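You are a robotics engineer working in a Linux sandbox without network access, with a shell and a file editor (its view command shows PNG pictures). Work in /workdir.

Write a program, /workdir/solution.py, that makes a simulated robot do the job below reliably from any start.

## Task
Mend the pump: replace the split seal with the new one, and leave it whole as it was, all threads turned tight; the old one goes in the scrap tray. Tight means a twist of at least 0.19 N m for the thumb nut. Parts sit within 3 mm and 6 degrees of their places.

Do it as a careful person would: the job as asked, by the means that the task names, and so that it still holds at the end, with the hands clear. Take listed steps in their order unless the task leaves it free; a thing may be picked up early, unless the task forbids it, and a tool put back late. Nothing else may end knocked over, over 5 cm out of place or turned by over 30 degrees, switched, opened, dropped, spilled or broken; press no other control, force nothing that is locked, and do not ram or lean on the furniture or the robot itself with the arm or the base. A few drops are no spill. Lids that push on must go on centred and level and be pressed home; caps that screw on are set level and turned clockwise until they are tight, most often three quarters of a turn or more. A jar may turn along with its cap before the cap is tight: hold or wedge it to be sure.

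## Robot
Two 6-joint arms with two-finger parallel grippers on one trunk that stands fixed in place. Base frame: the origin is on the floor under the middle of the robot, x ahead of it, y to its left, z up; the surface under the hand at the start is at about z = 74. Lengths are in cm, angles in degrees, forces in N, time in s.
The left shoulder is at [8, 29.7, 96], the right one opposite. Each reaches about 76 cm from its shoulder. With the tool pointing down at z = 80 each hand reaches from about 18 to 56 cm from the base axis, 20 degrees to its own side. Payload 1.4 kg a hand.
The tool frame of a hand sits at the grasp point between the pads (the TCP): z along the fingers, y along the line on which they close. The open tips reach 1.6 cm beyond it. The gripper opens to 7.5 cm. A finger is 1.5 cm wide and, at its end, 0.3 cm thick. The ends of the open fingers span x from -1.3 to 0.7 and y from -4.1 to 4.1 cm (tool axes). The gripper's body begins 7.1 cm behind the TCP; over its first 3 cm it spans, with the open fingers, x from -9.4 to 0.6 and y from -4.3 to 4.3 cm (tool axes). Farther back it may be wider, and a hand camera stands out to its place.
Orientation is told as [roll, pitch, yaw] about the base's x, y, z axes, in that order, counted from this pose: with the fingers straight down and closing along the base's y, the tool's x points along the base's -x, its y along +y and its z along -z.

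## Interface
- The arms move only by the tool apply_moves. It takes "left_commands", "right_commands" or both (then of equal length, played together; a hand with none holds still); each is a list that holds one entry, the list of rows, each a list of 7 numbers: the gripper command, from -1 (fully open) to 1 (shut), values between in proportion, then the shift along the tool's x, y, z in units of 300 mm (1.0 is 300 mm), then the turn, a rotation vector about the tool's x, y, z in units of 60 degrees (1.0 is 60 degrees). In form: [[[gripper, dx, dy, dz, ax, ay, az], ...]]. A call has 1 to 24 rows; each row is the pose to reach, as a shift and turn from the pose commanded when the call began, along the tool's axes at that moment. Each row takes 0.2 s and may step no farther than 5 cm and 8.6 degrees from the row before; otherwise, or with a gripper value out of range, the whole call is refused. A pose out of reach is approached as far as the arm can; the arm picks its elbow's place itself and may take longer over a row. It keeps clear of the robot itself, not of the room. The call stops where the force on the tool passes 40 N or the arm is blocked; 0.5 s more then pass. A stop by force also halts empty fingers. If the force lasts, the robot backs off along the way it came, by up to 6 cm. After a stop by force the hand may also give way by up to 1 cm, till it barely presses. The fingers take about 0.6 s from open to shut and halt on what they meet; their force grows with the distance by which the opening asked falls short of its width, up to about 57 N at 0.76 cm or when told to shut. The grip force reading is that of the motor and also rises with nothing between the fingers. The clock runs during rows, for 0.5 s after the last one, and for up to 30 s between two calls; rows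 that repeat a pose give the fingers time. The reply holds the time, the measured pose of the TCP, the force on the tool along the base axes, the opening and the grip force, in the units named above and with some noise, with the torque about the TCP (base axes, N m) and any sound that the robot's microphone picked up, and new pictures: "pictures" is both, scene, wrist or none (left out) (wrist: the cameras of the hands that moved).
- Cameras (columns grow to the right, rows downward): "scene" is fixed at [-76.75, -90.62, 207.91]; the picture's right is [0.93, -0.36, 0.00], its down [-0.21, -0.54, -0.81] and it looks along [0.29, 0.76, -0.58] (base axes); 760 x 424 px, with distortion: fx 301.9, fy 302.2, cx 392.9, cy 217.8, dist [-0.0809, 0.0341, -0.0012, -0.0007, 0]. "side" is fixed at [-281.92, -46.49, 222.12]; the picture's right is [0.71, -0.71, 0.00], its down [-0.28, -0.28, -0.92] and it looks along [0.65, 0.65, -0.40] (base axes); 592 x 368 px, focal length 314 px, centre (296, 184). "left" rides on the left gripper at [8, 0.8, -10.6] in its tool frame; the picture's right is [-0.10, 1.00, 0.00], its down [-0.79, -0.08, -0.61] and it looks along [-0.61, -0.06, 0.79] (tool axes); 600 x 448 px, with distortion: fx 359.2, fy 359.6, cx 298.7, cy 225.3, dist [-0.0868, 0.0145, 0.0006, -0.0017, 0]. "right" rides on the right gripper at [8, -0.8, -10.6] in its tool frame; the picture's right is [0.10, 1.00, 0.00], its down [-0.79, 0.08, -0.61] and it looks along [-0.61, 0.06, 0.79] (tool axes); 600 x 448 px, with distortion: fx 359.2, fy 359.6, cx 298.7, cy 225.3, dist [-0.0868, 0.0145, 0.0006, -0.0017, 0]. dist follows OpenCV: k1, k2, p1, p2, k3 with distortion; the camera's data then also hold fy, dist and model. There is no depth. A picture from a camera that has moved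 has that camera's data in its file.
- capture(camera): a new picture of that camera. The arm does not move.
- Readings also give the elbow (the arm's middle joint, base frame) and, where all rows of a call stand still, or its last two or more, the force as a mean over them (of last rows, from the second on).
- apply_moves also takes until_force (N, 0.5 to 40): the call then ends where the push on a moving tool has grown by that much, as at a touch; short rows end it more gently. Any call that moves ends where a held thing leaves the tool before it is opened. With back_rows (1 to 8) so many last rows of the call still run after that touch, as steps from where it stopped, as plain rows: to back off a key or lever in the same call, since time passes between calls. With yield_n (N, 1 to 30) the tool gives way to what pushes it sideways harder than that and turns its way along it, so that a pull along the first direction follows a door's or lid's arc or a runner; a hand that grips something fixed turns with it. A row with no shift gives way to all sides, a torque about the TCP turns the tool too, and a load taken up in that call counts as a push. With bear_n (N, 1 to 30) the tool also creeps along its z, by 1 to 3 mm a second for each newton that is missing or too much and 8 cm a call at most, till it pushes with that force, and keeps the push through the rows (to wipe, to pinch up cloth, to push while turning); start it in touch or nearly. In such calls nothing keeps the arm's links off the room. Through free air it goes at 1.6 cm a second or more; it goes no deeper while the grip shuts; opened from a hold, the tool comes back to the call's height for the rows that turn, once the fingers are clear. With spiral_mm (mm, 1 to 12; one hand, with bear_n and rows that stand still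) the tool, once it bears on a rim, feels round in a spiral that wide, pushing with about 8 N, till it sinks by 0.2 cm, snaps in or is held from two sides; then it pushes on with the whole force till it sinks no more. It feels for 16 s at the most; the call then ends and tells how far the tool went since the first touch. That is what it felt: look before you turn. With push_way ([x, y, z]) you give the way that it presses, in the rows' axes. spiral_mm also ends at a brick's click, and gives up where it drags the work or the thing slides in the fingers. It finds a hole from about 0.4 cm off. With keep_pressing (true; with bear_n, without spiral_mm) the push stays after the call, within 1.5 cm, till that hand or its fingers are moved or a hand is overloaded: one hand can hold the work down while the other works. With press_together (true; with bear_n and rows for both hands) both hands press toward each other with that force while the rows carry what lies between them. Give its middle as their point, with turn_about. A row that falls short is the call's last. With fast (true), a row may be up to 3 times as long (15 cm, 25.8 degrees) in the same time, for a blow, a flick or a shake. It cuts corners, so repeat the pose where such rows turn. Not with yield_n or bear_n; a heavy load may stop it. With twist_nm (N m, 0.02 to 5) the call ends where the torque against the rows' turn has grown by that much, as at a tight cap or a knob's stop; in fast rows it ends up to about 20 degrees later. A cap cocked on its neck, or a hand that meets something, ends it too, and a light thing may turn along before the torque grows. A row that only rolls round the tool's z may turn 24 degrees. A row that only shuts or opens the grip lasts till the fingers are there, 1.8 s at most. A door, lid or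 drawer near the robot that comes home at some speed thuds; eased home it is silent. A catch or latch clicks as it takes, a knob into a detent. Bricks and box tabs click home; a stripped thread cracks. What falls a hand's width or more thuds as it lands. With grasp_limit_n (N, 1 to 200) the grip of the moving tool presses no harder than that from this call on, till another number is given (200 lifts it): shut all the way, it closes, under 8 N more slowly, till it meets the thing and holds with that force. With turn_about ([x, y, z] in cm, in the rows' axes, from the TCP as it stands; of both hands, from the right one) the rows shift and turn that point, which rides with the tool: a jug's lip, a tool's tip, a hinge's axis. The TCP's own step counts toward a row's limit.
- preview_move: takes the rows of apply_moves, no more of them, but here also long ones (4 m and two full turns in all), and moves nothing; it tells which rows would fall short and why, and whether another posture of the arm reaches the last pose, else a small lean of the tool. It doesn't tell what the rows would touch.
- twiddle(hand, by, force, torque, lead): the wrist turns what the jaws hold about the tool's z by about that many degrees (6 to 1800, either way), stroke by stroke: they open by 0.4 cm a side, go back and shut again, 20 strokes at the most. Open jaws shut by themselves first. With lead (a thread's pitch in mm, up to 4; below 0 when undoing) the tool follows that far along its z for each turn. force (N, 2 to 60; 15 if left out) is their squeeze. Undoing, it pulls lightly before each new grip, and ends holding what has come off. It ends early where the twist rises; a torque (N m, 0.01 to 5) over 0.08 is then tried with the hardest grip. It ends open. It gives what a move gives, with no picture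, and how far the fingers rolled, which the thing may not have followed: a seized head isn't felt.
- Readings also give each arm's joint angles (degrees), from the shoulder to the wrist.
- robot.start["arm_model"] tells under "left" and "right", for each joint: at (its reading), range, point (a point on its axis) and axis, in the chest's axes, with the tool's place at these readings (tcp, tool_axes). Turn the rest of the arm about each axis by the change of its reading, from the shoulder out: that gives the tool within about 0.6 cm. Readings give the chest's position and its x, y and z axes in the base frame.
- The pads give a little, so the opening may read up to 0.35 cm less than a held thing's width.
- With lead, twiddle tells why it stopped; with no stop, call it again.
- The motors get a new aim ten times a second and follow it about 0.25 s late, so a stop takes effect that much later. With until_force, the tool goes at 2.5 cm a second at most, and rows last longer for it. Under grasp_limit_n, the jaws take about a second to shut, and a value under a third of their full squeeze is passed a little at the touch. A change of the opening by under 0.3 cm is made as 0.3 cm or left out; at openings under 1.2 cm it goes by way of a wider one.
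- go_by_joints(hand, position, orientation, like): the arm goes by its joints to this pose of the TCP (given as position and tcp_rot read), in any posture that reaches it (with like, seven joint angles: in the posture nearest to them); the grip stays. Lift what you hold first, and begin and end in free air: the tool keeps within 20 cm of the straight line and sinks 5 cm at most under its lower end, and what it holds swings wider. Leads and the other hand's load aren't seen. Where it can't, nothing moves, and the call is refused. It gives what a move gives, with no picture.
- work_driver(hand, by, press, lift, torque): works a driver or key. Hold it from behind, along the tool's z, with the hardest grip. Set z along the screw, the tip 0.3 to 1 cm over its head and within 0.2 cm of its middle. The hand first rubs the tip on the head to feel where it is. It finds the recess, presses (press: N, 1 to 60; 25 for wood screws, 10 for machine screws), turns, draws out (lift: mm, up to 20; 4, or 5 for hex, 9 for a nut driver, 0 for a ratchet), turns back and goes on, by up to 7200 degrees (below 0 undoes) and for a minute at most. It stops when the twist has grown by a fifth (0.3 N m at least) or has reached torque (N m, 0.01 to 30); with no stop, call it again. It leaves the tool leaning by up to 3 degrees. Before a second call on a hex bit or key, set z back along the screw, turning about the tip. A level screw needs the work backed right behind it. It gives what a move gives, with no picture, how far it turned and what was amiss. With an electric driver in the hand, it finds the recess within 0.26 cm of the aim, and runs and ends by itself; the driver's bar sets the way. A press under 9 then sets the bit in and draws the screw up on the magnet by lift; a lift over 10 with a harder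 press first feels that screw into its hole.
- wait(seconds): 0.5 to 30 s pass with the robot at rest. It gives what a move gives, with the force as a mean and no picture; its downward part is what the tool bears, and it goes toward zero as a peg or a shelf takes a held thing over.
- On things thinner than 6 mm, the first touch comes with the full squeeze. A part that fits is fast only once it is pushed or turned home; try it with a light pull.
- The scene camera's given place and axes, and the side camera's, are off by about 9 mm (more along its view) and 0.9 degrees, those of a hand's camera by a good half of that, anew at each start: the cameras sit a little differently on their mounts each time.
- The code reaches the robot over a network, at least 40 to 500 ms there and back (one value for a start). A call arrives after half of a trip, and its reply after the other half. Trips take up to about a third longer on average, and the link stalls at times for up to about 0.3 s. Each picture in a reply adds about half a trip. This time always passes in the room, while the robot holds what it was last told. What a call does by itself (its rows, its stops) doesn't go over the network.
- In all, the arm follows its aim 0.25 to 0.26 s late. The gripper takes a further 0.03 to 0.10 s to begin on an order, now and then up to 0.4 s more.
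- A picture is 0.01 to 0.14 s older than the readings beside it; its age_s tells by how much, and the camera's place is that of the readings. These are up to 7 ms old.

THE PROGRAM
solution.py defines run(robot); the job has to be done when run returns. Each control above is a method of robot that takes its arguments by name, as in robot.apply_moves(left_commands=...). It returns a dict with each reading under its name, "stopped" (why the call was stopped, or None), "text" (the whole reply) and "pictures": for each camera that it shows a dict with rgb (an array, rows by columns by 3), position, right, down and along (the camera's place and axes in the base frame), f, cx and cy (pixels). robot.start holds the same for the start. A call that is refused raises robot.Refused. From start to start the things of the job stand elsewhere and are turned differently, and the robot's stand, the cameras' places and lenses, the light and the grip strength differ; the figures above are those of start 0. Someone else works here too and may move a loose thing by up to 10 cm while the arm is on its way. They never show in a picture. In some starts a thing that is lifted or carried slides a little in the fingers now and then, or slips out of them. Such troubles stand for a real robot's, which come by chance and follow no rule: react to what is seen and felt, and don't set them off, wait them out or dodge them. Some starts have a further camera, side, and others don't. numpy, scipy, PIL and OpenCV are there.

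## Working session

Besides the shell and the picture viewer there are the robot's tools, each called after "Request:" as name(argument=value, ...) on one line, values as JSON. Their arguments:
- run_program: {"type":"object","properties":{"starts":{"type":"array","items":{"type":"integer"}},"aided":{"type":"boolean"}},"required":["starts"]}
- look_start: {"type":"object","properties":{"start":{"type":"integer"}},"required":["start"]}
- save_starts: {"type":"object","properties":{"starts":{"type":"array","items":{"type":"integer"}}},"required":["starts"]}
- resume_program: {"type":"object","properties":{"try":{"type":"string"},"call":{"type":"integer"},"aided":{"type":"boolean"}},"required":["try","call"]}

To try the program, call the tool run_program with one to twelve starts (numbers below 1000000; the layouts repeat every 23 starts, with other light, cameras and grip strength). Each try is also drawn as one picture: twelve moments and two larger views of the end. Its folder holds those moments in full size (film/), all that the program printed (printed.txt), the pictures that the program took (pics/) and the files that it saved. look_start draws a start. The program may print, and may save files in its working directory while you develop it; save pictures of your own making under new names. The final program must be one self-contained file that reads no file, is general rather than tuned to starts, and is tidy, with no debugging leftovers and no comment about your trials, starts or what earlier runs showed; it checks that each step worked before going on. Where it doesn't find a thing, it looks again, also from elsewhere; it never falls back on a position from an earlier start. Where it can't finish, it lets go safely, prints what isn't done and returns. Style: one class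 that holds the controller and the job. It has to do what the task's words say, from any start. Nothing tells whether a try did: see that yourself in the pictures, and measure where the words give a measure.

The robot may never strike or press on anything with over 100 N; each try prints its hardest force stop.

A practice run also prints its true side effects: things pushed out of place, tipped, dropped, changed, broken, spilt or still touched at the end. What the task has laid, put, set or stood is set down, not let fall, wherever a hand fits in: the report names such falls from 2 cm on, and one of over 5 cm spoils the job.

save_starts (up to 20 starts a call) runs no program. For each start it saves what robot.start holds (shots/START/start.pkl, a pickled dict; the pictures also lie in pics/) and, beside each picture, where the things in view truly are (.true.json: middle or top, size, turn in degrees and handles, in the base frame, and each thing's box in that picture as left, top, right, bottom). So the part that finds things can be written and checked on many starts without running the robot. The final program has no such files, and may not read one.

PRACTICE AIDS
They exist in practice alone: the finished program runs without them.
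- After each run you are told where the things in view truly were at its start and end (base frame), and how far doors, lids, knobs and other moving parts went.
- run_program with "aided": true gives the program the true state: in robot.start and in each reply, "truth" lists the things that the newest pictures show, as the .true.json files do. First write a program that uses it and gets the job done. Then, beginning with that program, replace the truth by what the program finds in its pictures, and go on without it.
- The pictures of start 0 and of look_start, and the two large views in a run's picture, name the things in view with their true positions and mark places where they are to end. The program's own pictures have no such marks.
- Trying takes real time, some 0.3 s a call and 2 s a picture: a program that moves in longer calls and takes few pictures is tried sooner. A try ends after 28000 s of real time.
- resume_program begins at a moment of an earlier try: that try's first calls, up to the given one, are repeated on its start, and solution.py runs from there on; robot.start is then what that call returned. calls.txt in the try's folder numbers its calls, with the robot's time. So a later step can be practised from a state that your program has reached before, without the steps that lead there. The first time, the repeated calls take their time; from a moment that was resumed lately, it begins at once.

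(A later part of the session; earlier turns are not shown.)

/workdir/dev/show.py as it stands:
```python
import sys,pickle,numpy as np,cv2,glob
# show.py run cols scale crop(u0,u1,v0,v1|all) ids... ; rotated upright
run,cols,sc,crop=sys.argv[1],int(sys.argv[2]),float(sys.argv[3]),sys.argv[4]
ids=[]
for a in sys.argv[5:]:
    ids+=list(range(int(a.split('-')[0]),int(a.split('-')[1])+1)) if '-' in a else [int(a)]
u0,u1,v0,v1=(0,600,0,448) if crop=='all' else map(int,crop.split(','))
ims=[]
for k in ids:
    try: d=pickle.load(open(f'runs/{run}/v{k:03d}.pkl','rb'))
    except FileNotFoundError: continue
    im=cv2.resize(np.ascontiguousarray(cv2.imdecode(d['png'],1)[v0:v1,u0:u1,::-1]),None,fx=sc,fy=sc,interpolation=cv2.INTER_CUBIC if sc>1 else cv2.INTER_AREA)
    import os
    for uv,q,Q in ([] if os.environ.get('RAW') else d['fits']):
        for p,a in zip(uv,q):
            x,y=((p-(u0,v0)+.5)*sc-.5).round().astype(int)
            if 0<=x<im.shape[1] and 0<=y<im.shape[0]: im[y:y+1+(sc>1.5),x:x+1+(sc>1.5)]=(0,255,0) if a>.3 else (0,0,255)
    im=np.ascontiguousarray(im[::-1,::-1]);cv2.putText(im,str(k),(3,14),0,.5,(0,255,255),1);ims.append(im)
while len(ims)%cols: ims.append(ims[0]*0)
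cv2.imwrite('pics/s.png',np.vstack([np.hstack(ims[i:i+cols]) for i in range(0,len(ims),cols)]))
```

```bash
cd /workdir; head -5 runs/006_start0/printed.txt; tail -4 runs/006_start0/calls.txt; python3 dev/show.py 006_start0 3 1 all 1 4 6 7
```

```text
/workdir/runs/006_start0 True
  v1 reg True q 0.57 n 1218 step [ 0.41 -0.47 -0.61  1.05  1.05  0.3 ] sd [0.22 0.24 0.13 0.23 0.47 0.57]
[49.68 14.6  74.8 ] -0.7471030208501774
moved [-7.25  0.08 17.93] yaw -0.3 tilt 20.1 roll 0.1 w 5.01 0.0 F [-6.0, 2.2, -0.9] T [0.05, 0.01, 0.06] sl [-0.22  0.62 -1.51 -0.6  -0.52 -0.36]
  v2 reg True q 0.61 n 1070 step [ 0.23 -0.68  0.34 -0.3   0.51  0.04] sd [0.07 0.06 0.04 0.14 0.23 0.28]
19 18.3 s capture
20 65.5 s twiddle
21 65.6 s capture
22 65.7 s capture
```

View /workdir/pics/s.png

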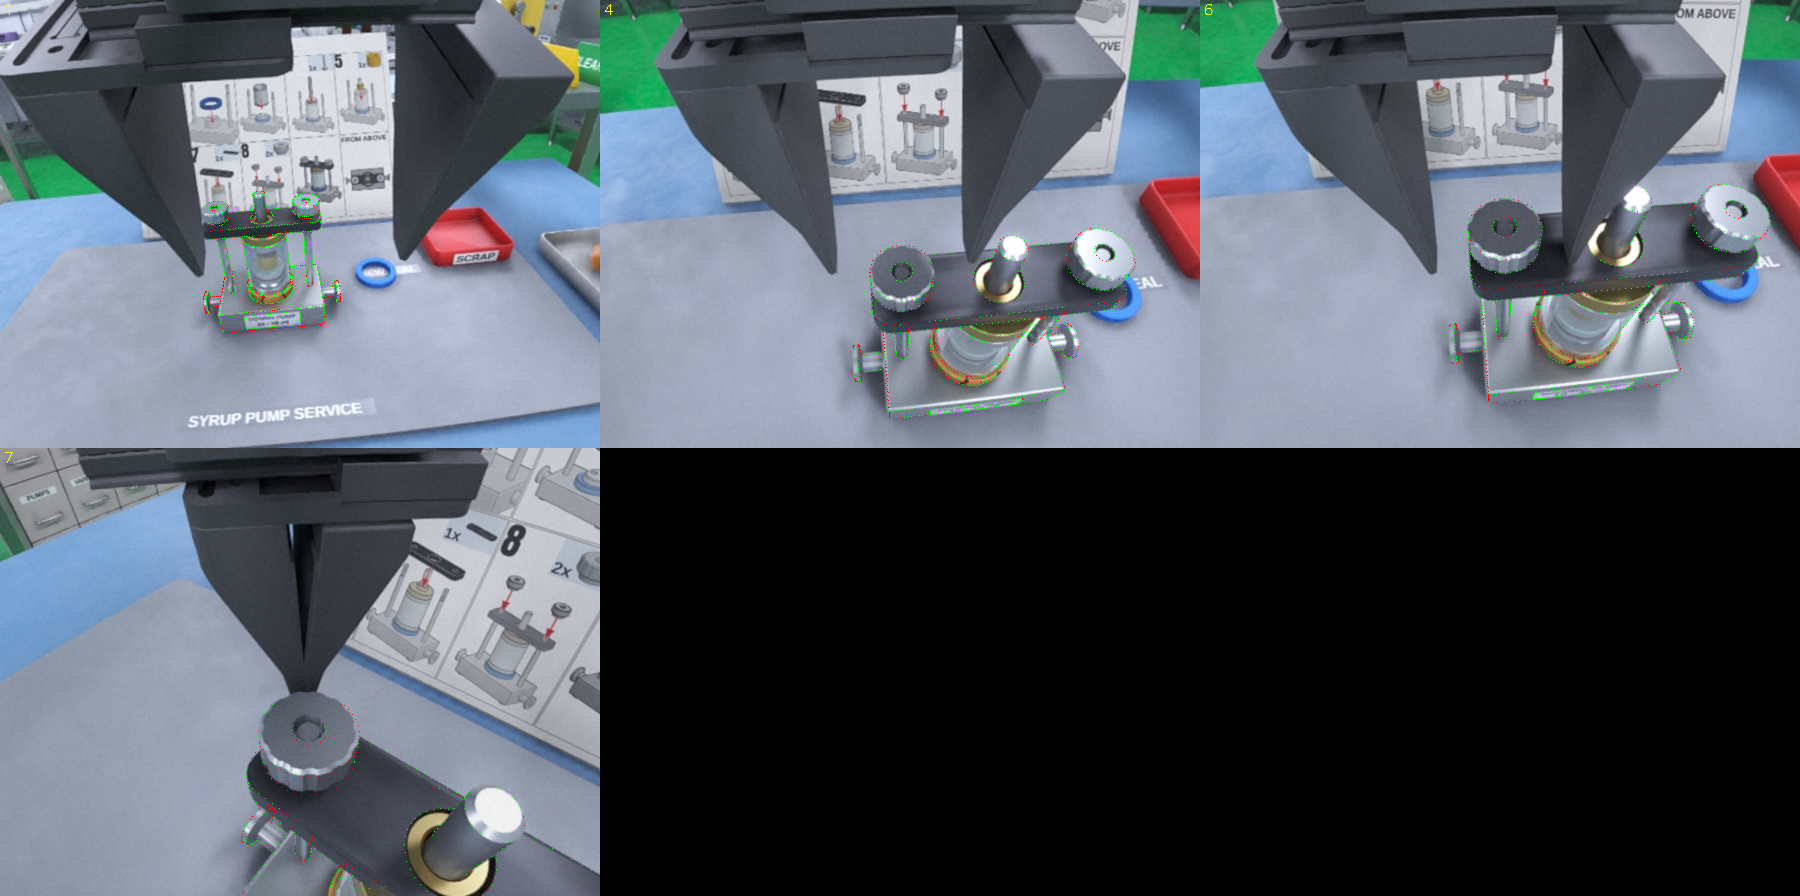

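View /workdir/runs/006_start0/film.png

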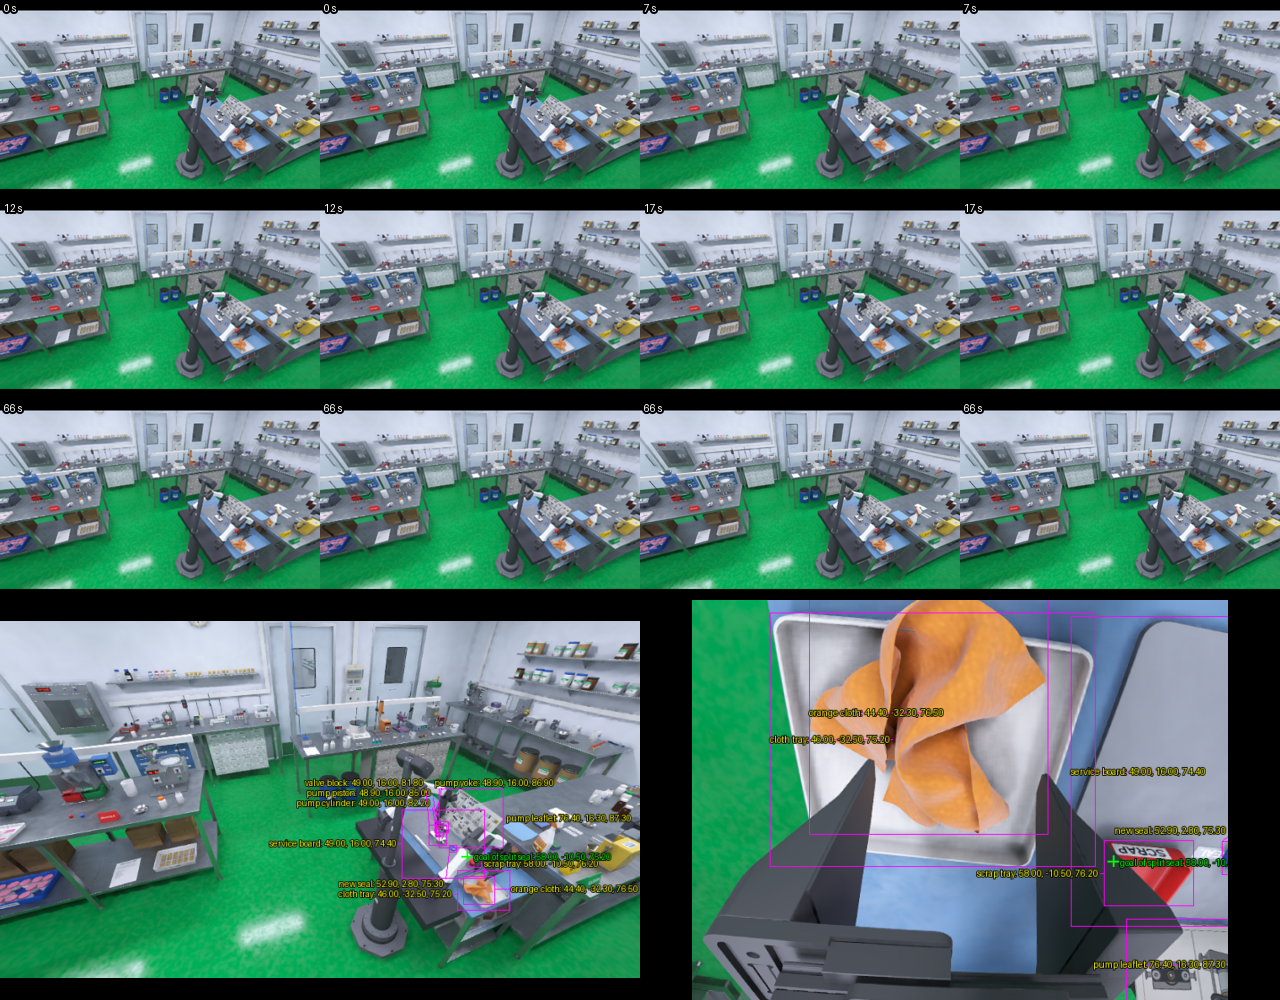

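```bash
cd /workdir; ls; ls dev; cat dev/p1_geom.py
```

```text
__pycache__
dev
pics
runs
shots
solution.py
start0
an3.py
an3b.py
ba.py
base.py
e1.py
e2.py
e3.py
e4.py
kin.py
mk.sh
ov.py
p1_geom.py
p2_ctl.py
p9_dev.py
poses0.pkl
sheet.py
show.py
t_mount.py
vis.py
zoom.py
"""Replaces the split seal of a dosing pump.

Lengths are in cm and angles in degrees. Poses are 4x4 matrices, and unless said otherwise they are
given in the bench frame: its origin lies on the service board under the pump's axis, z points up, y runs
along the yoke and x away from the robot.
"""
from types import SimpleNamespace as Record

import cv2
import numpy as np
from numpy.linalg import inv, norm
from scipy.spatial.transform import Rotation


# ---------------------------------------------------------------- poses

def frame(position=(0, 0, 0), axes=None):
    pose = np.eye(4)
    pose[:3, 3] = position
    if axes is not None:
        pose[:3, :3] = axes
    return pose


def rot(vector):
    return Rotation.from_rotvec(vector, degrees=True).as_matrix()


def attitude(yaw, tilt, roll=0.0):
    """Tool axes with the fingers raised from straight down by tilt, toward the heading yaw."""
    return Rotation.from_euler('xyz', [roll, -tilt, yaw], degrees=True).as_matrix() @ np.diag([-1.0, 1.0, -1.0])


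def carry(pose, points):
    return np.asarray(points) @ pose[:3, :3].T + pose[:3, 3]


def nudged(pose, step):
    """The pose shifted by step[:3] and turned about its own origin by step[3:]."""
    return frame(pose[:3, 3] + step[:3], rot(step[3:]) @ pose[:3, :3])


def gap(to, start):
    """The step that nudges start onto to."""
    turn = Rotation.from_matrix(to[:3, :3] @ start[:3, :3].T).as_rotvec(degrees=True)
    return np.r_[to[:3, 3] - start[:3, 3], turn]


def raised(pose, height):
    return frame((0, 0, height)) @ pose


def spread(*sigmas):
    return np.diag(np.square(sigmas).astype(float))


# ---------------------------------------------------------------- arm kinematics

JOINTS = [0, 1, 3, 4, 5, 6]
DEAD_BAND = np.array([0.22, 0.62, 0.56, 0.6, 0.52, 0.36])


def forward(chain, angles):
    """The tool's pose and its Jacobian (cm and degrees a degree), in the base frame."""
    moved, axes, points = np.eye(4), [], []
    for axis, point, turn in zip(chain.axes, chain.points, Rotation.from_rotvec(
            chain.axes * (angles - chain.at)[:, None], degrees=True).as_matrix()):
        axes.append(moved[:3, :3] @ axis)
        points.append(carry(moved, point))
        moved = moved @ frame(point - turn @ point, turn)
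    tool = moved @ chain.tool
    return tool, np.c_[np.radians(np.cross(axes, tool[:3, 3] - points)), axes].T


def inverse(chain, pose, seed, margin=0.0):
    """Joint angles for a pose in the base frame, and by how much they miss it."""
    low, high = chain.range[:, 0] + margin, chain.range[:, 1] - margin
    angles, weight = np.clip(seed, low, high), np.array([1, 1, 1, 0.2, 0.2, 0.2])
    for _ in range(30):
        tool, jacobian = forward(chain, angles)
        miss = gap(pose, tool) * weight
        if norm(miss) < 0.002:
            break
        jacobian = jacobian * weight[:, None]
        step = np.linalg.solve(jacobian.T @ jacobian + 1e-4 * np.eye(6), jacobian.T @ miss)
        angles = np.clip(angles + step * min(1, 20 / np.abs(step).max()), low, high)
    return angles, norm(miss)


# ---------------------------------------------------------------- shapes

def prism(radius, low, high, half=(0, 0), hole=0.0, at=None, rims=(0, 1)):
    """An upright cylinder or, with half, a box whose corners are rounded; rims lists the ends that show."""
    return Record(radius=radius, ends=(low, high), half=np.array(half, float), hole=hole,
                  at=np.eye(4) if at is None else at, rims=rims)


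def segment(start, end):
    """Edge samples along a line. A sample is a row of six: a point and the edge's direction there."""
    start, way = np.array(start, float), np.subtract(end, start)
    count = max(2, round(norm(way) / 0.25))
    return np.c_[start + (np.arange(count)[:, None] + 0.5) / count * way, np.tile(way / norm(way), (count, 1))]


def polyline(points):
    return np.vstack([segment(a, b) for a, b in zip(points, points[1:])])


def circle(radius, height, half=(0, 0)):
    count = 4 * max(2, round(radius * 8))
    angle = (np.arange(count) + 0.5) * 2 * np.pi / count
    cos, sin = np.cos(angle), np.sin(angle)
    return np.c_[radius * cos + np.sign(cos) * half[0], radius * sin + np.sign(sin) * half[1],
                 np.full(count, height), -sin, cos, np.zeros(count)]


def outline(solid, eye):
    """The edge samples of a prism seen from eye: its rims and the two sides of its silhouette."""
    eye, (hx, hy), radius, edges = carry(inv(solid.at), eye)[:2], solid.half, solid.radius, []
    for height in (solid.ends[k] for k in solid.rims):
        if radius > 0.3:
            edges.append(circle(radius, height, solid.half))
        for side in (-1, 1) if hy else ():
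            edges.append(segment((side * (hx + radius), -hy, height), (side * (hx + radius), hy, height)))
            edges.append(segment((-hx, side * (hy + radius), height), (hx, side * (hy + radius), height)))
    if solid.hole:
        edges.append(circle(solid.hole, solid.ends[1]))
    corners = np.array([(hx, hy), (hx, -hy), (-hx, hy), (-hx, -hy)]) - eye
    distance = np.maximum(norm(corners, axis=1), radius + 0.01)
    for side in (-1, 1) if solid.ends[1] - solid.ends[0] > 0.2 else ():
        bearing = np.arctan2(corners[:, 1], corners[:, 0]) + side * np.arcsin(radius / distance)
        k = np.argmax(side * np.sin(bearing - np.arctan2(-eye[1], -eye[0])))
        x, y = eye + np.sqrt(distance[k] ** 2 - radius ** 2) * np.array([np.cos(bearing[k]), np.sin(bearing[k])])
        edges.append(segment((x, y, solid.ends[0]), (x, y, solid.ends[1])))
    return carry_edges(solid.at, np.vstack(edges))


def carry_edges(pose, edges):
    return np.c_[carry(pose, edges[:, :3]), edges[:, 3:] @ pose[:3, :3].T]


def placed(shape, pose):
    return [Record(**{**vars(solid), 'at': pose @ solid.at}) for solid in shape]


def hidden(points, eye, solid):
    """Which of the points the prism hides from eye."""
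    into = inv(solid.at)
    start = carry(into, points)
    ray = carry(into, eye) - start + 1e-9
    half = solid.half + solid.radius * (0.7 if solid.half[1] else 1) - 0.02
    a, b = (np.r_[-half, solid.ends[0] + 0.02] - start) / ray, (np.r_[half, solid.ends[1] - 0.02] - start) / ray
    enter, leave = np.maximum(np.minimum(a, b).max(1), 0), np.minimum(np.maximum(a, b).min(1), 1)
    if solid.half[1]:
        return enter < leave
    nearest = -(start[:, :2] * ray[:, :2]).sum(1) / (ray[:, :2] ** 2).sum(1)
    nearest = np.clip(nearest, enter, np.maximum(enter, leave))
    return (enter < leave) & (norm(start[:, :2] + nearest[:, None] * ray[:, :2], axis=1) < solid.radius - 0.02)


def seen_edges(shape, eye, others=()):
    edges = np.vstack([outline(solid, eye) for solid in shape])
    for solid in [*shape, *others]:
        edges = edges[~hidden(edges[:, :3], eye, solid)]
    return edges


STUD_Y, STUD_TOP = 4.5, 14.0
BLOCK = [prism(0.1, 0.3, 3.18, (3.46, 5.56)), prism(1.75, 3.2, 5.0),
         prism(0.01, -0.03, 0.0, (1.0, 3.0), at=frame((-3.61, 0, 1.7), rot((0, -90, 0))), rims=(1,))]
for _side in (-1, 1):
    _port = frame((0, 0, 1.75), rot((-90 * _side, 0, 0)))
    BLOCK += [prism(0.39, 3.2, STUD_TOP, at=frame((0, _side * STUD_Y, 0))),
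              prism(0.58, 5.7, 7.45, at=_port, rims=()), prism(1.22, 7.45, 7.78, at=_port)]
SEAL = [prism(2.58, 0, 1.0, hole=1.8)]
CYLINDER = [prism(2.29, 0, 6.4, hole=1.8)]
PISTON = [prism(1.74, 0, 1.6), prism(1.1, 1.6, 3.2), prism(0.59, 3.2, 10.3, rims=(1,))]
BUSH = [prism(2.28, 0.6, 1.6), prism(1.05, 1.6, 2.4, rims=())]
YOKE = [prism(0.8, 0, 1.0, (0.87, 5.1), hole=1.17)]
NUT = [prism(0.9, 0, 0.5, rims=(0,)), prism(1.34, 0.55, 1.55, hole=0.45)]

# The two edges of a finger that show against the background, in the tool frame with the jaws shut.
FINGER_INNER = np.array([(0.55, 0.02, 1.58), (-0.35, 0.02, 1.58), (-0.95, 0.02, 1.12), (-1.49, 0.03, 0.57),
                         (-2.41, 0.06, -0.55), (-3.35, 0.115, -1.66), (-4.6, 0.2, -3.0)])
FINGER_OUTER = np.array([(0.62, 0.3, 1.42), (0.62, 0.54, 0.11), (0.62, 0.72, -0.92), (0.62, 0.9, -1.47),
                         (0.62, 1.28, -2.38), (0.62, 1.76, -3.53), (0.62, 2.18, -4.51), (0.55, 2.41, -5.04)])
FINGER_ROOT = np.array([(0.45, 2.55, -5.5), (0.5, 2.6, -7.5), (0.5, 0, -8), (-7, 0, -5.5)])


def fingers(points, width):
    return [(points + (0, width / 2, 0)) * (1, side, 1) for side in (-1, 1)]


# ---------------------------------------------------------------- pictures

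# Hue, its tolerance and the least saturation, on OpenCV's scales.
COLOURS = {'orange': (15, 10, 80), 'blue': (109, 10, 165), 'red': (177, 8, 120)}


def picture_pose(picture):
    axes = Rotation.from_matrix(np.c_[picture['right'], picture['down'], picture['along']])
    return frame(picture['position'], axes.as_matrix())


def make_view(picture):
    """A picture with its lens and its colour gradients; free marks the pixels that may be used."""
    smooth = cv2.GaussianBlur(24 * np.sqrt(picture['rgb'].astype(np.float32) + 20), (0, 0), 0.9)
    free = np.zeros(smooth.shape[:2], np.float32)
    free[3:-3, 3:-3] = 1
    return Record(rgb=picture['rgb'], focal=np.array([picture['f'], picture.get('fy', picture['f'])]),
                  centre=np.array([picture['cx'], picture['cy']]), dist=picture.get('dist', np.zeros(5)), free=free,
                  du=cv2.Sobel(smooth, -1, 1, 0) / 8, dv=cv2.Sobel(smooth, -1, 0, 1) / 8)


def project(view, points):
    """Pixels of points given in the camera's frame."""
    x, y = np.moveaxis(np.clip(points[..., :2] / np.maximum(points[..., 2:], 0.5), -1.4, 1.4), -1, 0)
    k1, k2, p1, p2, k3 = view.dist
    r = x * x + y * y
    gain = 1 + r * (k1 + r * (k2 + r * k3))
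    bent = [x * gain + 2 * p1 * x * y + p2 * (r + 2 * x * x), y * gain + p1 * (r + 2 * y * y) + 2 * p2 * x * y]
    return np.stack(bent, -1) * view.focal + view.centre


def sample(image, pixels):
    pixels = pixels.astype(np.float32)
    return cv2.remap(image, pixels[..., 0], pixels[..., 1], cv2.INTER_LINEAR)


def project_edges(view, pose, edges):
    """The pixels of edge samples and the edges' normals there."""
    pixels = project(view, carry(pose, edges[:, :3]))
    along = project(view, carry(pose, edges[:, :3] + 0.01 * edges[:, 3:])) - pixels
    return pixels, along[:, ::-1] * (-1, 1) / (norm(along, axis=1)[:, None] + 1e-9)


def edge_strength(view, pixels, normals):
    """The contrast across each edge (rows) at each of the pixels tried for it (columns)."""
    du, dv = sample(view.du, pixels), sample(view.dv, pixels)
    nu, nv = normals.astype(np.float32).T[:, :, None, None]
    return np.sqrt(np.maximum(((du * nu + dv * nv) ** 2 - 2 * (du * nv - dv * nu) ** 2).mean(-1), 0))


def match_edges(view, pixels, normals, blur):
    """For each sample the offset along its normal to the edges nearby, its weight, and how well it matches."""
    steps = np.arange(-3 * blur - 1, 3 * blur + 1.01, 0.5)
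    strength = edge_strength(view, pixels[:, None] + steps[:, None] * normals[:, None], normals)
    before, here, after = strength[:, :-2], strength[:, 1:-1], strength[:, 2:]
    peak = (here > before) & (here >= after)
    offset = steps[1:-1] + peak * 0.25 * (before - after) / np.minimum(before - 2 * here + after, -1e-6)
    votes = peak * here ** 2 / (here ** 2 + 16) * np.exp(-0.5 * (offset / blur) ** 2)
    total = votes.sum(1)
    weight = np.minimum(total, 1) * total / (total + 0.15)
    return (votes * offset).sum(1) / (total + 1e-9), weight, votes.max(1)


def fit_edges(view, edges_from, place, prior, tries=3):
    """Fits a model to a picture.

    place(step) is the model's pose in the camera's frame, for a step of six with the covariance prior, and
    edges_from(eye) gives its edge samples. Returns the step, its covariance and the share of edges found.
    """
    def linearise(step):
        pose = place(step)
        edges = edges_from(inv(pose)[:3, 3])
        if len(edges):
            edges = edges[sample(view.free, project(view, carry(pose, edges[None, :, :3])))[0] > 0.99]
        if len(edges) < 12:
            return edges, None
        pixels = project(view, carry(pose, edges[:, :3]))
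        moved = [project(view, carry(place(step + 0.01 * unit), edges[:, :3])) for unit in np.eye(6)]
        return edges, 100 * (np.stack(moved, -1) - pixels[..., None])

    def refine(step):
        for blur in (3.0, 2.0, 1.4, 1.0):
            if blur > 1.2 * reach and blur > 1.5:
                continue
            edges, flow = linearise(step)
            if flow is None:
                return nothing
            for _ in range(3):
                pixels, normals = project_edges(view, place(step), edges)
                offset, weight, quality = match_edges(view, pixels, normals, blur)
                slope = np.einsum('ij,ijk->ik', normals, flow)
                weight = weight / (blur ** 2 * (1 + len(edges) / 150))
                cov = inv(slope.T @ (slope * weight[:, None]) + stiffness)
                step = step + cov @ (slope.T @ (weight * offset) - stiffness @ step)
        merit = quality.mean() - 0.15 * (step @ stiffness @ step) / np.sqrt(len(edges))
        return Record(step=step, cov=cov, quality=quality.mean(), merit=merit, count=len(edges))

    stiffness, nothing = inv(prior), Record(step=np.zeros(6), cov=prior, quality=0.0, merit=-1.0, count=0)
    edges, flow = linearise(np.zeros(6))
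    if flow is None:
        return nothing
    flow = flow.mean(0)
    scatter = flow @ prior @ flow.T + 0.5 * np.eye(2)
    reach = min(np.sqrt(scatter.diagonal().max()), 16)
    steps = np.arange(-3 * reach, 3 * reach + 1, 1.5)
    shifts = np.stack(np.meshgrid(steps, steps), -1).reshape(-1, 2)
    pixels, normals = project_edges(view, place(np.zeros(6)), edges[::1 + len(edges) // 400])
    strength = edge_strength(view, pixels[:, None] + shifts, normals) ** 2
    score = cv2.GaussianBlur((strength / (strength + 25)).mean(0).reshape(len(steps), -1), (0, 0), 0.8)
    score -= 0.003 * np.einsum('ij,jk,ik->i', shifts, inv(scatter), shifts).reshape(score.shape)
    peaks = np.flatnonzero(score >= cv2.dilate(score, np.ones((3, 3))))
    starts = shifts[peaks[np.argsort(-score.ravel()[peaks])[:tries]]] @ (prior @ flow.T @ inv(scatter)).T
    return max(map(refine, [np.zeros(6), *starts]), key=lambda fit: fit.merit)


def fit_mount(view, mount, width):
    """The camera's true pose in the tool frame, from the fingers that it shows, and the share of edges found."""
    edges = np.vstack([polyline(line) for edge in (FINGER_INNER, FINGER_OUTER) for line in fingers(edge, width)])
    fits = []
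    for depth in (0, -0.6, 0.6, -1.2, 1.2):
        guess = mount @ frame((0, 0, depth))
        fit = fit_edges(view, lambda eye: edges, lambda step: inv(nudged(guess, step)), spread(*[0.45] * 6))
        fits.append((nudged(guess, fit.step), fit.quality))
    return max(fits, key=lambda fit: fit[1])


def mask_hand(view, mount, width):
    hand = np.zeros(view.free.shape, np.uint8)
    for finger in fingers(np.vstack([FINGER_INNER[::-1], FINGER_OUTER, FINGER_ROOT]), width):
        cv2.fillPoly(hand, [project(view, carry(inv(mount), finger)).round().astype(np.int32)], 1)
    body = project(view, carry(inv(mount), [(0.7, y, -6.2) for y in (-8, -4, 0, 4, 8)]))
    cv2.fillPoly(hand, [np.vstack([body, body[::-1] + (0, 999)]).round().astype(np.int32)], 1)
    view.free[cv2.dilate(hand, np.ones((9, 9), np.uint8)) > 0] = 0


def rays(view, pixels):
    """Directions in the camera's frame for pixels."""
    flat = cv2.undistortPoints(np.reshape((pixels - view.centre) / view.focal, (-1, 1, 2)), np.eye(3), view.dist)
    return np.c_[flat[:, 0], np.ones(len(flat))]


def on_level(view, pixels, height):
    """Where the rays through pixels meet a level plane."""
    ways = rays(view, pixels) @ view.pose[:3, :3].T
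    return view.pose[:3, 3] + ways * ((height - view.pose[2, 3]) / np.minimum(ways[:, 2:], -0.05))


def colour_mask(view, colour):
    hue, saturation, value = cv2.split(cv2.cvtColor(cv2.GaussianBlur(view.rgb, (0, 0), 1), cv2.COLOR_RGB2HSV))
    middle, width, least = COLOURS[colour]
    return (np.abs((hue.astype(int) - middle + 90) % 180 - 90) <= width) & (saturation >= least) & (value > 35)


def blobs(view, colour, least=20):
    """The pixels of each patch of a colour."""
    count, labels = cv2.connectedComponents((colour_mask(view, colour) & (view.free > 0)).astype(np.uint8))
    sizes = np.bincount(labels.ravel(), minlength=count)
    return [np.argwhere(labels == k)[:, ::-1].astype(float) for k in range(1, count) if sizes[k] >= least]
```

```bash
cd /workdir; cat dev/p2_ctl.py; cat dev/p9_dev.py; cat dev/mk.sh; cat dev/e4.py; cat dev/show.py
```

```text
# ---------------------------------------------------------------- the job

BOARD_HEIGHT = 74.8
OPEN = 7.5
SEATS = {'old seal': (SEAL, (0, 0, 3.2)), 'cylinder': (CYLINDER, (0, 0, 4.2)), 'piston': (PISTON, (0, 0, 5.0)),
         'bush': (BUSH, (0, 0, 10.0)), 'yoke': (YOKE, (0, 0, 11.6)),
         'left nut': (NUT, (0, STUD_Y, 12.6)), 'right nut': (NUT, (0, -STUD_Y, 12.6))}


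class PumpMender:
    """Drives the arms, keeps track of where the hands and the parts are, and mends the pump."""

    def __init__(self, robot):
        self.robot, self.readings = robot, robot.start
        self.arms = {name: self.make_arm(name) for name in ('left', 'right')}
        self.arm = self.arms['left']
        self.bench = frame((0, 0, BOARD_HEIGHT))
        self.parts = {name: Record(name=name, shape=shape, pose=frame(seat), seated=True)
                      for name, (shape, seat) in SEATS.items()}

    def make_arm(self, name):
        model, chest = self.readings['arm_model'][name], np.array(self.readings['chest position'])
        axes = np.array(model['axis'])[JOINTS]
        tool = frame(chest + model['tcp'], Rotation.from_matrix(np.transpose(model['tool_axes'])).as_matrix())
        chain = Record(at=np.array(model['at'])[JOINTS], range=np.array(model['range'])[JOINTS], tool=tool,
                       points=chest + np.array(model['point'])[JOINTS], axes=axes / norm(axes, axis=1)[:, None])
        arm = Record(name=name, chain=chain, slack=np.zeros(6), opening=OPEN, sightings=[], travel=0.0,
                     angles=chain.at, held=None, grip=None)
        self.update(arm)
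        arm.given_mount = arm.mount = inv(arm.read) @ picture_pose(self.readings['pictures'][name])
        return arm

    # ------------------------------------------------------------ where the hand is

    def update(self, arm, read=None):
        """Takes in the newest readings of an arm."""
        if read is None:
            roll, pitch, yaw = self.readings[f'{arm.name}_tcp_rot']
            read = frame(self.readings[f'{arm.name}_position'], attitude(yaw, -pitch, roll))
        angles, _ = inverse(arm.chain, read, np.array(self.readings[f'{arm.name}_joint angles'])[JOINTS], -2)
        arm.travel += norm(angles - arm.angles)
        arm.read, arm.angles, arm.width = read, angles, self.readings[f'{arm.name}_gripper_width']

    def error_sources(self, arm, angles):
        """How each lasting error (bench, joint zeros, camera mount) at its usual size shifts the tool."""
        tool, jacobian = forward(arm.chain, angles)
        tool = inv(self.bench) @ tool
        bench = np.eye(6)
        bench[:3, 3:] = np.radians(np.cross(np.eye(3), tool[:3, 3])).T
        joints = np.kron(np.eye(2), self.bench[:3, :3].T) @ jacobian
        mount = np.vstack([np.zeros((3, 3)), tool[:3, :3]])
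        return np.hstack([bench * (0.7, 0.7, 0.5, 0.2, 0.2, 1.5), joints * (0.5, 0.7, 0.7, 2, 2, 2), 0.4 * mount])

    def error(self, arm, angles):
        """The step from the read to the true tool pose and its covariance: a regression on the sightings."""
        def covariance(a, b):
            near = np.exp(-0.5 * (norm(a.angles - b.angles) / 25) ** 2)
            recent = np.exp(-abs(a.travel - b.travel) / 8)
            return a.sources @ b.sources.T + near * by_posture + recent * by_play

        by_posture, by_play = spread(0.12, 0.12, 0.12, 0.35, 0.35, 0.35), spread(0.05, 0.05, 0.05, 0.15, 0.15, 0.15)
        here = Record(angles=angles, sources=self.error_sources(arm, angles),
                      travel=arm.travel + norm(angles - arm.angles))
        known = sorted(arm.sightings, key=lambda s: norm(s.angles - angles) + 0.01 * (arm.travel - s.travel))[:14]
        if not known:
            return np.zeros(6), covariance(here, here)
        among = np.block([[covariance(a, b) + (a is b) * a.noise for b in known] for a in known])
        across = np.hstack([covariance(here, s) for s in known])
        gain = np.linalg.solve(among, across.T).T
        return gain @ np.concatenate([s.step for s in known]), covariance(here, here) - gain @ across.T

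    def tool(self):
        """The true pose of the working hand."""
        return nudged(inv(self.bench) @ self.arm.read, self.error(self.arm, self.arm.angles)[0])

    def aim(self, goal):
        """The pose that has to be read for the hand to truly be at goal."""
        angles, _ = inverse(self.arm.chain, self.bench @ goal, self.arm.angles)
        read = self.bench @ nudged(goal, -self.error(self.arm, angles)[0])
        angles, _ = inverse(self.arm.chain, read, angles)
        return self.bench @ nudged(goal, -self.error(self.arm, angles)[0])

    # ------------------------------------------------------------ moving

    def follow(self, path, rest=0, **options):
        """Plays a path of (pose as read, opening) with the working arm.

        A joint stays put until its command is a dead band away from it, so the command leads each joint by
        that much the way it is to go.
        """
        arm = self.arm
        while path:
            angles, slack = arm.angles, arm.slack
            start = last = forward(arm.chain, angles + slack)[0]
            rows, way = [], np.zeros(6)
            while path and len(rows) < 21 - rest:
                (pose, arm.opening), path = path[0], path[1:]
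                ahead, _ = inverse(arm.chain, pose, angles, 1.0)
                change, angles = ahead - angles, ahead
                way = np.where(np.abs(change) > 0.02, np.where(way * change > 0, way, 0) + change, way)
                slack = np.clip(slack + 8 * change, np.minimum(slack, -DEAD_BAND), np.maximum(slack, DEAD_BAND))
                step = gap(forward(arm.chain, angles + slack)[0], last)
                count = 1 + int(max(norm(step[:3]) / 4.8, norm(step[3:]) / 8.4))
                for _ in range(count):
                    last = nudged(last, step / count)
                    shift = gap(inv(start) @ last, np.eye(4))
                    rows.append([1 - 2 * arm.opening / OPEN, *(shift[:3] / 30).tolist(), *(shift[3:] / 60).tolist()])
            before = arm.angles
            rows += rows[-1:] * (0 if path else rest)
            self.readings = self.robot.apply_moves(**{f'{arm.name}_commands': [rows[:24]]}, pictures='none', **options)
            self.update(arm)
            short = angles - arm.angles
            sliding = (np.abs(way) > 0.1) & (np.abs(arm.angles - before) > 0.1) & (np.abs(short) < DEAD_BAND)
            arm.slack = np.where(sliding, np.sign(way) * DEAD_BAND, slack + short)
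            if self.readings['stopped']:
                arm.slack = np.zeros(6)
                return False
        return True

    def move(self, *goals, pace=2.5, opening=None, rest=0, **options):
        """Takes the hand through the goals in straight lines, by pace cm a row."""
        arm, path = self.arm, []
        arm.slack, last = np.clip(arm.slack, -4 * DEAD_BAND, 4 * DEAD_BAND), arm.read
        for goal in map(self.aim, goals):
            step = gap(goal, last)
            count = 1 + int(max(norm(step[:3]) / pace, norm(step[3:]) / min(6, 4 * pace)))
            path += [(nudged(last, step * k / count), arm.opening if opening is None else opening)
                     for k in range(1, count + 1)]
            last = goal
        return self.follow(path, rest, **options)

    def settle(self, goal, within=0.06, tries=5):
        """Moves to goal in free air, and corrects until the hand is there."""
        for _ in range(tries):
            self.move(goal, pace=1.5)
            miss = gap(goal, self.tool())
            if norm(miss[:2]) < within and abs(miss[2]) < 2 * within and norm(miss[3:]) < 0.6 + 4 * within:
                return True
        return False

    def set_jaws(self, opening, **options):
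        self.follow([(self.arm.read, opening)], rest=2, **options)

    # ------------------------------------------------------------ seeing

    def pump_shape(self):
        return BLOCK + [solid for part in self.parts.values() if part.seated for solid in placed(part.shape, part.pose)]

    def held_shape(self, tool):
        return placed(self.arm.held.shape, tool @ self.arm.grip) if self.arm.held else []

    def snapshot(self):
        arm = self.arm
        picture = self.robot.capture(camera=arm.name)['pictures'][arm.name]
        self.update(arm, picture_pose(picture) @ inv(arm.given_mount))
        return make_view(picture)

    def look(self):
        """Takes a picture and, where it shows the pump, learns from it where the hand truly is."""
        view = self.snapshot()
        mask_hand(view, self.arm.mount, self.arm.width)
        view.registered = self.register(view)
        view.pose = self.tool() @ self.arm.mount
        return view

    def fit_pump(self, view, tool, prior):
        shape, held = self.pump_shape(), self.held_shape(tool)
        return fit_edges(view, lambda eye: seen_edges(shape, eye, held),
                         lambda step: inv(nudged(tool, step) @ self.arm.mount), prior)

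    def register(self, view):
        arm, tool = self.arm, self.tool()
        prior = 2 * self.error(arm, arm.angles)[1]
        fit = self.fit_pump(view, tool, prior)
        if fit.count < 150 or fit.quality < 0.38:
            return False
        noise = inv(inv(fit.cov) - 0.99 * inv(prior))
        step = gap(nudged(tool, noise @ inv(fit.cov) @ fit.step), inv(self.bench) @ arm.read)
        arm.sightings.append(Record(angles=arm.angles, travel=arm.travel, step=step, noise=noise,
                                    sources=self.error_sources(arm, arm.angles)))
        return True

    def calibrate_mount(self):
        """Finds where the camera sits on the hand from the look of the open fingers."""
        view = self.snapshot()
        self.arm.mount, quality = fit_mount(view, self.arm.given_mount, self.arm.width)
        mask_hand(view, self.arm.mount, self.arm.width)
        return view if quality > 0.7 else None

    def find_pump(self):
        """Sets the bench frame: tries the pump's model at each patch with the colour of the old seal."""
        for x, y, yaw in ((29, 12, 0), (27, 22, 15), (28, 6, -25), (22, 14, 0)):
            self.bench = frame((0, 0, BOARD_HEIGHT))
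            self.move(frame((x, y, 25), attitude(yaw, 22)), opening=OPEN, rest=1)
            view = self.calibrate_mount()
            if view is None:
                continue
            tool, found = self.tool(), []
            view.pose = tool @ self.arm.mount
            for patch in blobs(view, 'orange'):
                points = on_level(view, patch, 3.8)[:, :2]
                if np.ptp(points, axis=0).max() > 9 or np.ptp(points, axis=0).max() < 2:
                    continue
                centre = np.array([points[:, 0].min() + 2.6, np.mean([points[:, 1].min(), points[:, 1].max()]), 0])
                for turn in (0, -10, 10):
                    guess = inv(frame(centre, rot((0, 0, turn)))) @ tool
                    fit = self.fit_pump(view, guess, spread(0.8, 0.8, 0.6, 2, 2, 3))
                    if fit.count > 500:
                        found.append((fit.quality, tool @ inv(nudged(guess, fit.step))))
            quality, pump = max(found, key=lambda entry: entry[0], default=(0, None))
            if quality > 0.48:
                seal = carry(pump, (0, 0, 3.8))
                self.bench = frame((seal[0], seal[1], BOARD_HEIGHT), rot((0, 0, gap(pump, np.eye(4))[5])))
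                if self.register(view):
                    return
        raise RuntimeError('the pump was not found')


# ======================= development only =======================
import pickle, os, sys, base64, zlib, time
np.set_printoptions(precision=2, suppress=True, linewidth=200)
_fit_edges = fit_edges
FITS = []
def fit_edges(view, edges_from, place, prior, **kw):
    f = _fit_edges(view, edges_from, place, prior, **kw)
    pose = place(f.step); E = edges_from(inv(pose)[:3, 3]) if f.count else []
    if len(E):
        E = E[sample(view.free, project(view, carry(pose, E[None, :, :3])))[0] > .99]
    if len(E):
        uv, n = project_edges(view, pose, E); f.uv = uv; f.q = match_edges(view, uv, n, 1.)[2]
    FITS.append((view, f))
    return f
def describe(T):
    r = Rotation.from_matrix(T[:3, :3] @ np.diag([-1., 1, -1])).as_euler('xyz', degrees=True)
    return '%s yaw %.1f tilt %.1f roll %.1f' % (T[:3, 3], r[2], -r[1], r[0])
class Proxy:
    def __init__(s, robot): s.r = robot; s.n = 0; s.start = robot.start; s.Refused = robot.Refused; s.truth = robot.start.get('truth')
    def __getattr__(s, k):
        f = getattr(s.r, k)
        def g(*a, **kw):
            s.n += 1; r = f(*a, **kw); s.truth = r.get('truth', s.truth)
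            if r.get('stopped'): print('   [call %d stopped: %s]' % (s.n, r['stopped']))
            extra = [l for l in r.get('text', '').split('\n') if not l.startswith(('left_', 'right_', 'time_s', 'chest', 'taken', 'left joints allow', 'right joints allow'))]
            if extra: print('   [call %d] %s' % (s.n, ' | '.join(extra)))
            return r
        return g
class Dev(PumpMender):
    VERBOSE = True
    def __init__(self, robot):
        robot = Proxy(robot); self.k = 0; self.views = []
        if 'arm_model' in robot.start and not globals().get('STATE'):
            super().__init__(robot)
        else:
            self.__dict__.update(pickle.loads(zlib.decompress(base64.b64decode(STATE))))
            self.robot = robot; robot.n = self.calls
            if 'left_position' in robot.start: self.readings = robot.start
    def checkpoint(self, tag):
        self.calls = self.robot.n
        d = {k: v for k, v in self.__dict__.items() if k not in ('robot', 'views')}
        d['readings'] = {k: v for k, v in d['readings'].items() if k not in ('pictures', 'truth')}
        open('state_%s.txt' % tag, 'w').write(base64.b64encode(zlib.compress(pickle.dumps(d))).decode())
        print('== checkpoint', tag, 'call', self.robot.n, 't', self.readings['time_s'])
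    def snapshot(self):
        self.flush(); v = super().snapshot(); self.k += 1; v.k = self.k; self.views.append(v)
        v.meta = dict(read=self.arm.read, angles=self.arm.angles, width=self.arm.width, call=self.robot.n, arm=self.arm.name, travel=self.arm.travel)
        return v
    def flush(self):
        for v in self.views:
            fits = [f for w, f in FITS if w is v]
            if len(fits) > 4: fits = [f for f in fits if getattr(f, 'show', 0)] or sorted(fits, key=lambda f: -f.quality * min(f.count, 300))[:2]
            d = {k: x for k, x in vars(v).items() if k not in ('du', 'dv', 'free', 'rgb')}
            d['png'] = cv2.imencode('.png', v.rgb)[1]; d['fits'] = [(f.uv, f.q, f.quality) for f in fits if hasattr(f, 'uv')]
            pickle.dump(d, open('v%03d.pkl' % v.k, 'wb'))
        self.views = []; FITS.clear()
    def register(self, view):
        before = self.tool(); view.meta.update(tool0=before, cov0=self.error(self.arm, self.arm.angles)[1], mount=self.arm.mount, bench=self.bench, pump=self.pump_shape(), held=self.held_shape(np.eye(4)))
        ok = super().register(view); f = FITS[-1][1]; f.show = 1
        if self.VERBOSE: print('  v%d reg %s q %.2f n %d step %s sd %s' % (view.k, ok, f.quality, f.count, f.step, np.sqrt(f.cov.diagonal())))
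        return ok
    def say(self, tag):
        R, h = self.readings, self.arm.name
        print(tag, describe(self.tool()), 'w', R[h + '_gripper_width'], R[h + '_gripper_force'], 'F', R[h + '_contact_force'], 'T', R[h + '_wrist_torque'], 'sl', self.arm.slack)
    def true(self, *names):
        for t in self.robot.truth or []:
            if any(n in t['name'] for n in names) and 'centre' in t: print('     truth', t['name'], t['centre'], 'yaw', t.get('yaw'), 'tilt', t.get('tilt'))
#!/bin/bash
# mk.sh experiment.py [state file]
cd /workdir
{ cat dev/p1_geom.py dev/p2_ctl.py; [ -f dev/p3_job.py ] && cat dev/p3_job.py; cat dev/p9_dev.py; [ -n "$2" ] && echo "STATE = '$(cat $2)'"; cat $1; } > solution.py
python3 -m py_compile solution.py
def run(robot):
    d = Dev(robot)
    try:
        print(os.getcwd(), os.path.exists('/workdir/dev/e4.py'))
        d.find_pump(); print(d.bench[:3, 3], gap(d.bench, np.eye(4))[5])
        for P, yaw, tilt in [((-7, 0, 18), 0, 20), ((-3, 4.5, 17), 0, 10), ((0, 4.5, 17), 0, 0)]:
            g = frame(P, attitude(yaw, tilt)); d.move(g, opening=5); d.say('moved'); d.look(); d.say('seen ')
        for k in range(4):
            d.move(g); d.say('again')
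        d.look()
        g = frame((0.1, 4.5, 14.4), attitude(0, 0))
        d.settle(g); d.say('at nut'); d.look(); d.say('at nut')
        d.checkpoint('nut')
        for k in range(8):
            r = d.readings = d.robot.twiddle(hand='left', by=-180, force=20, lead=-1.25)
            d.update(d.arm); d.say('tw'); d.robot.capture(camera='left'); d.true('nut')
            if r['left_gripper_force'] > 5: break
        d.look()
    finally:
        d.flush()
import sys,pickle,numpy as np,cv2,glob
# show.py run cols scale crop(u0,u1,v0,v1|all) ids... ; rotated upright
run,cols,sc,crop=sys.argv[1],int(sys.argv[2]),float(sys.argv[3]),sys.argv[4]
ids=[]
for a in sys.argv[5:]:
    ids+=list(range(int(a.split('-')[0]),int(a.split('-')[1])+1)) if '-' in a else [int(a)]
u0,u1,v0,v1=(0,600,0,448) if crop=='all' else map(int,crop.split(','))
ims=[]
for k in ids:
    try: d=pickle.load(open(f'runs/{run}/v{k:03d}.pkl','rb'))
    except FileNotFoundError: continue
    im=cv2.resize(np.ascontiguousarray(cv2.imdecode(d['png'],1)[v0:v1,u0:u1,::-1]),None,fx=sc,fy=sc,interpolation=cv2.INTER_CUBIC if sc>1 else cv2.INTER_AREA)
    import os
    for uv,q,Q in ([] if os.environ.get('RAW') else d['fits']):
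        for p,a in zip(uv,q):
            x,y=((p-(u0,v0)+.5)*sc-.5).round().astype(int)
            if 0<=x<im.shape[1] and 0<=y<im.shape[0]: im[y:y+1+(sc>1.5),x:x+1+(sc>1.5)]=(0,255,0) if a>.3 else (0,0,255)
    im=np.ascontiguousarray(im[::-1,::-1]);cv2.putText(im,str(k),(3,14),0,.5,(0,255,255),1);ims.append(im)
while len(ims)%cols: ims.append(ims[0]*0)
cv2.imwrite('pics/s.png',np.vstack([np.hstack(ims[i:i+cols]) for i in range(0,len(ims),cols)]))
```

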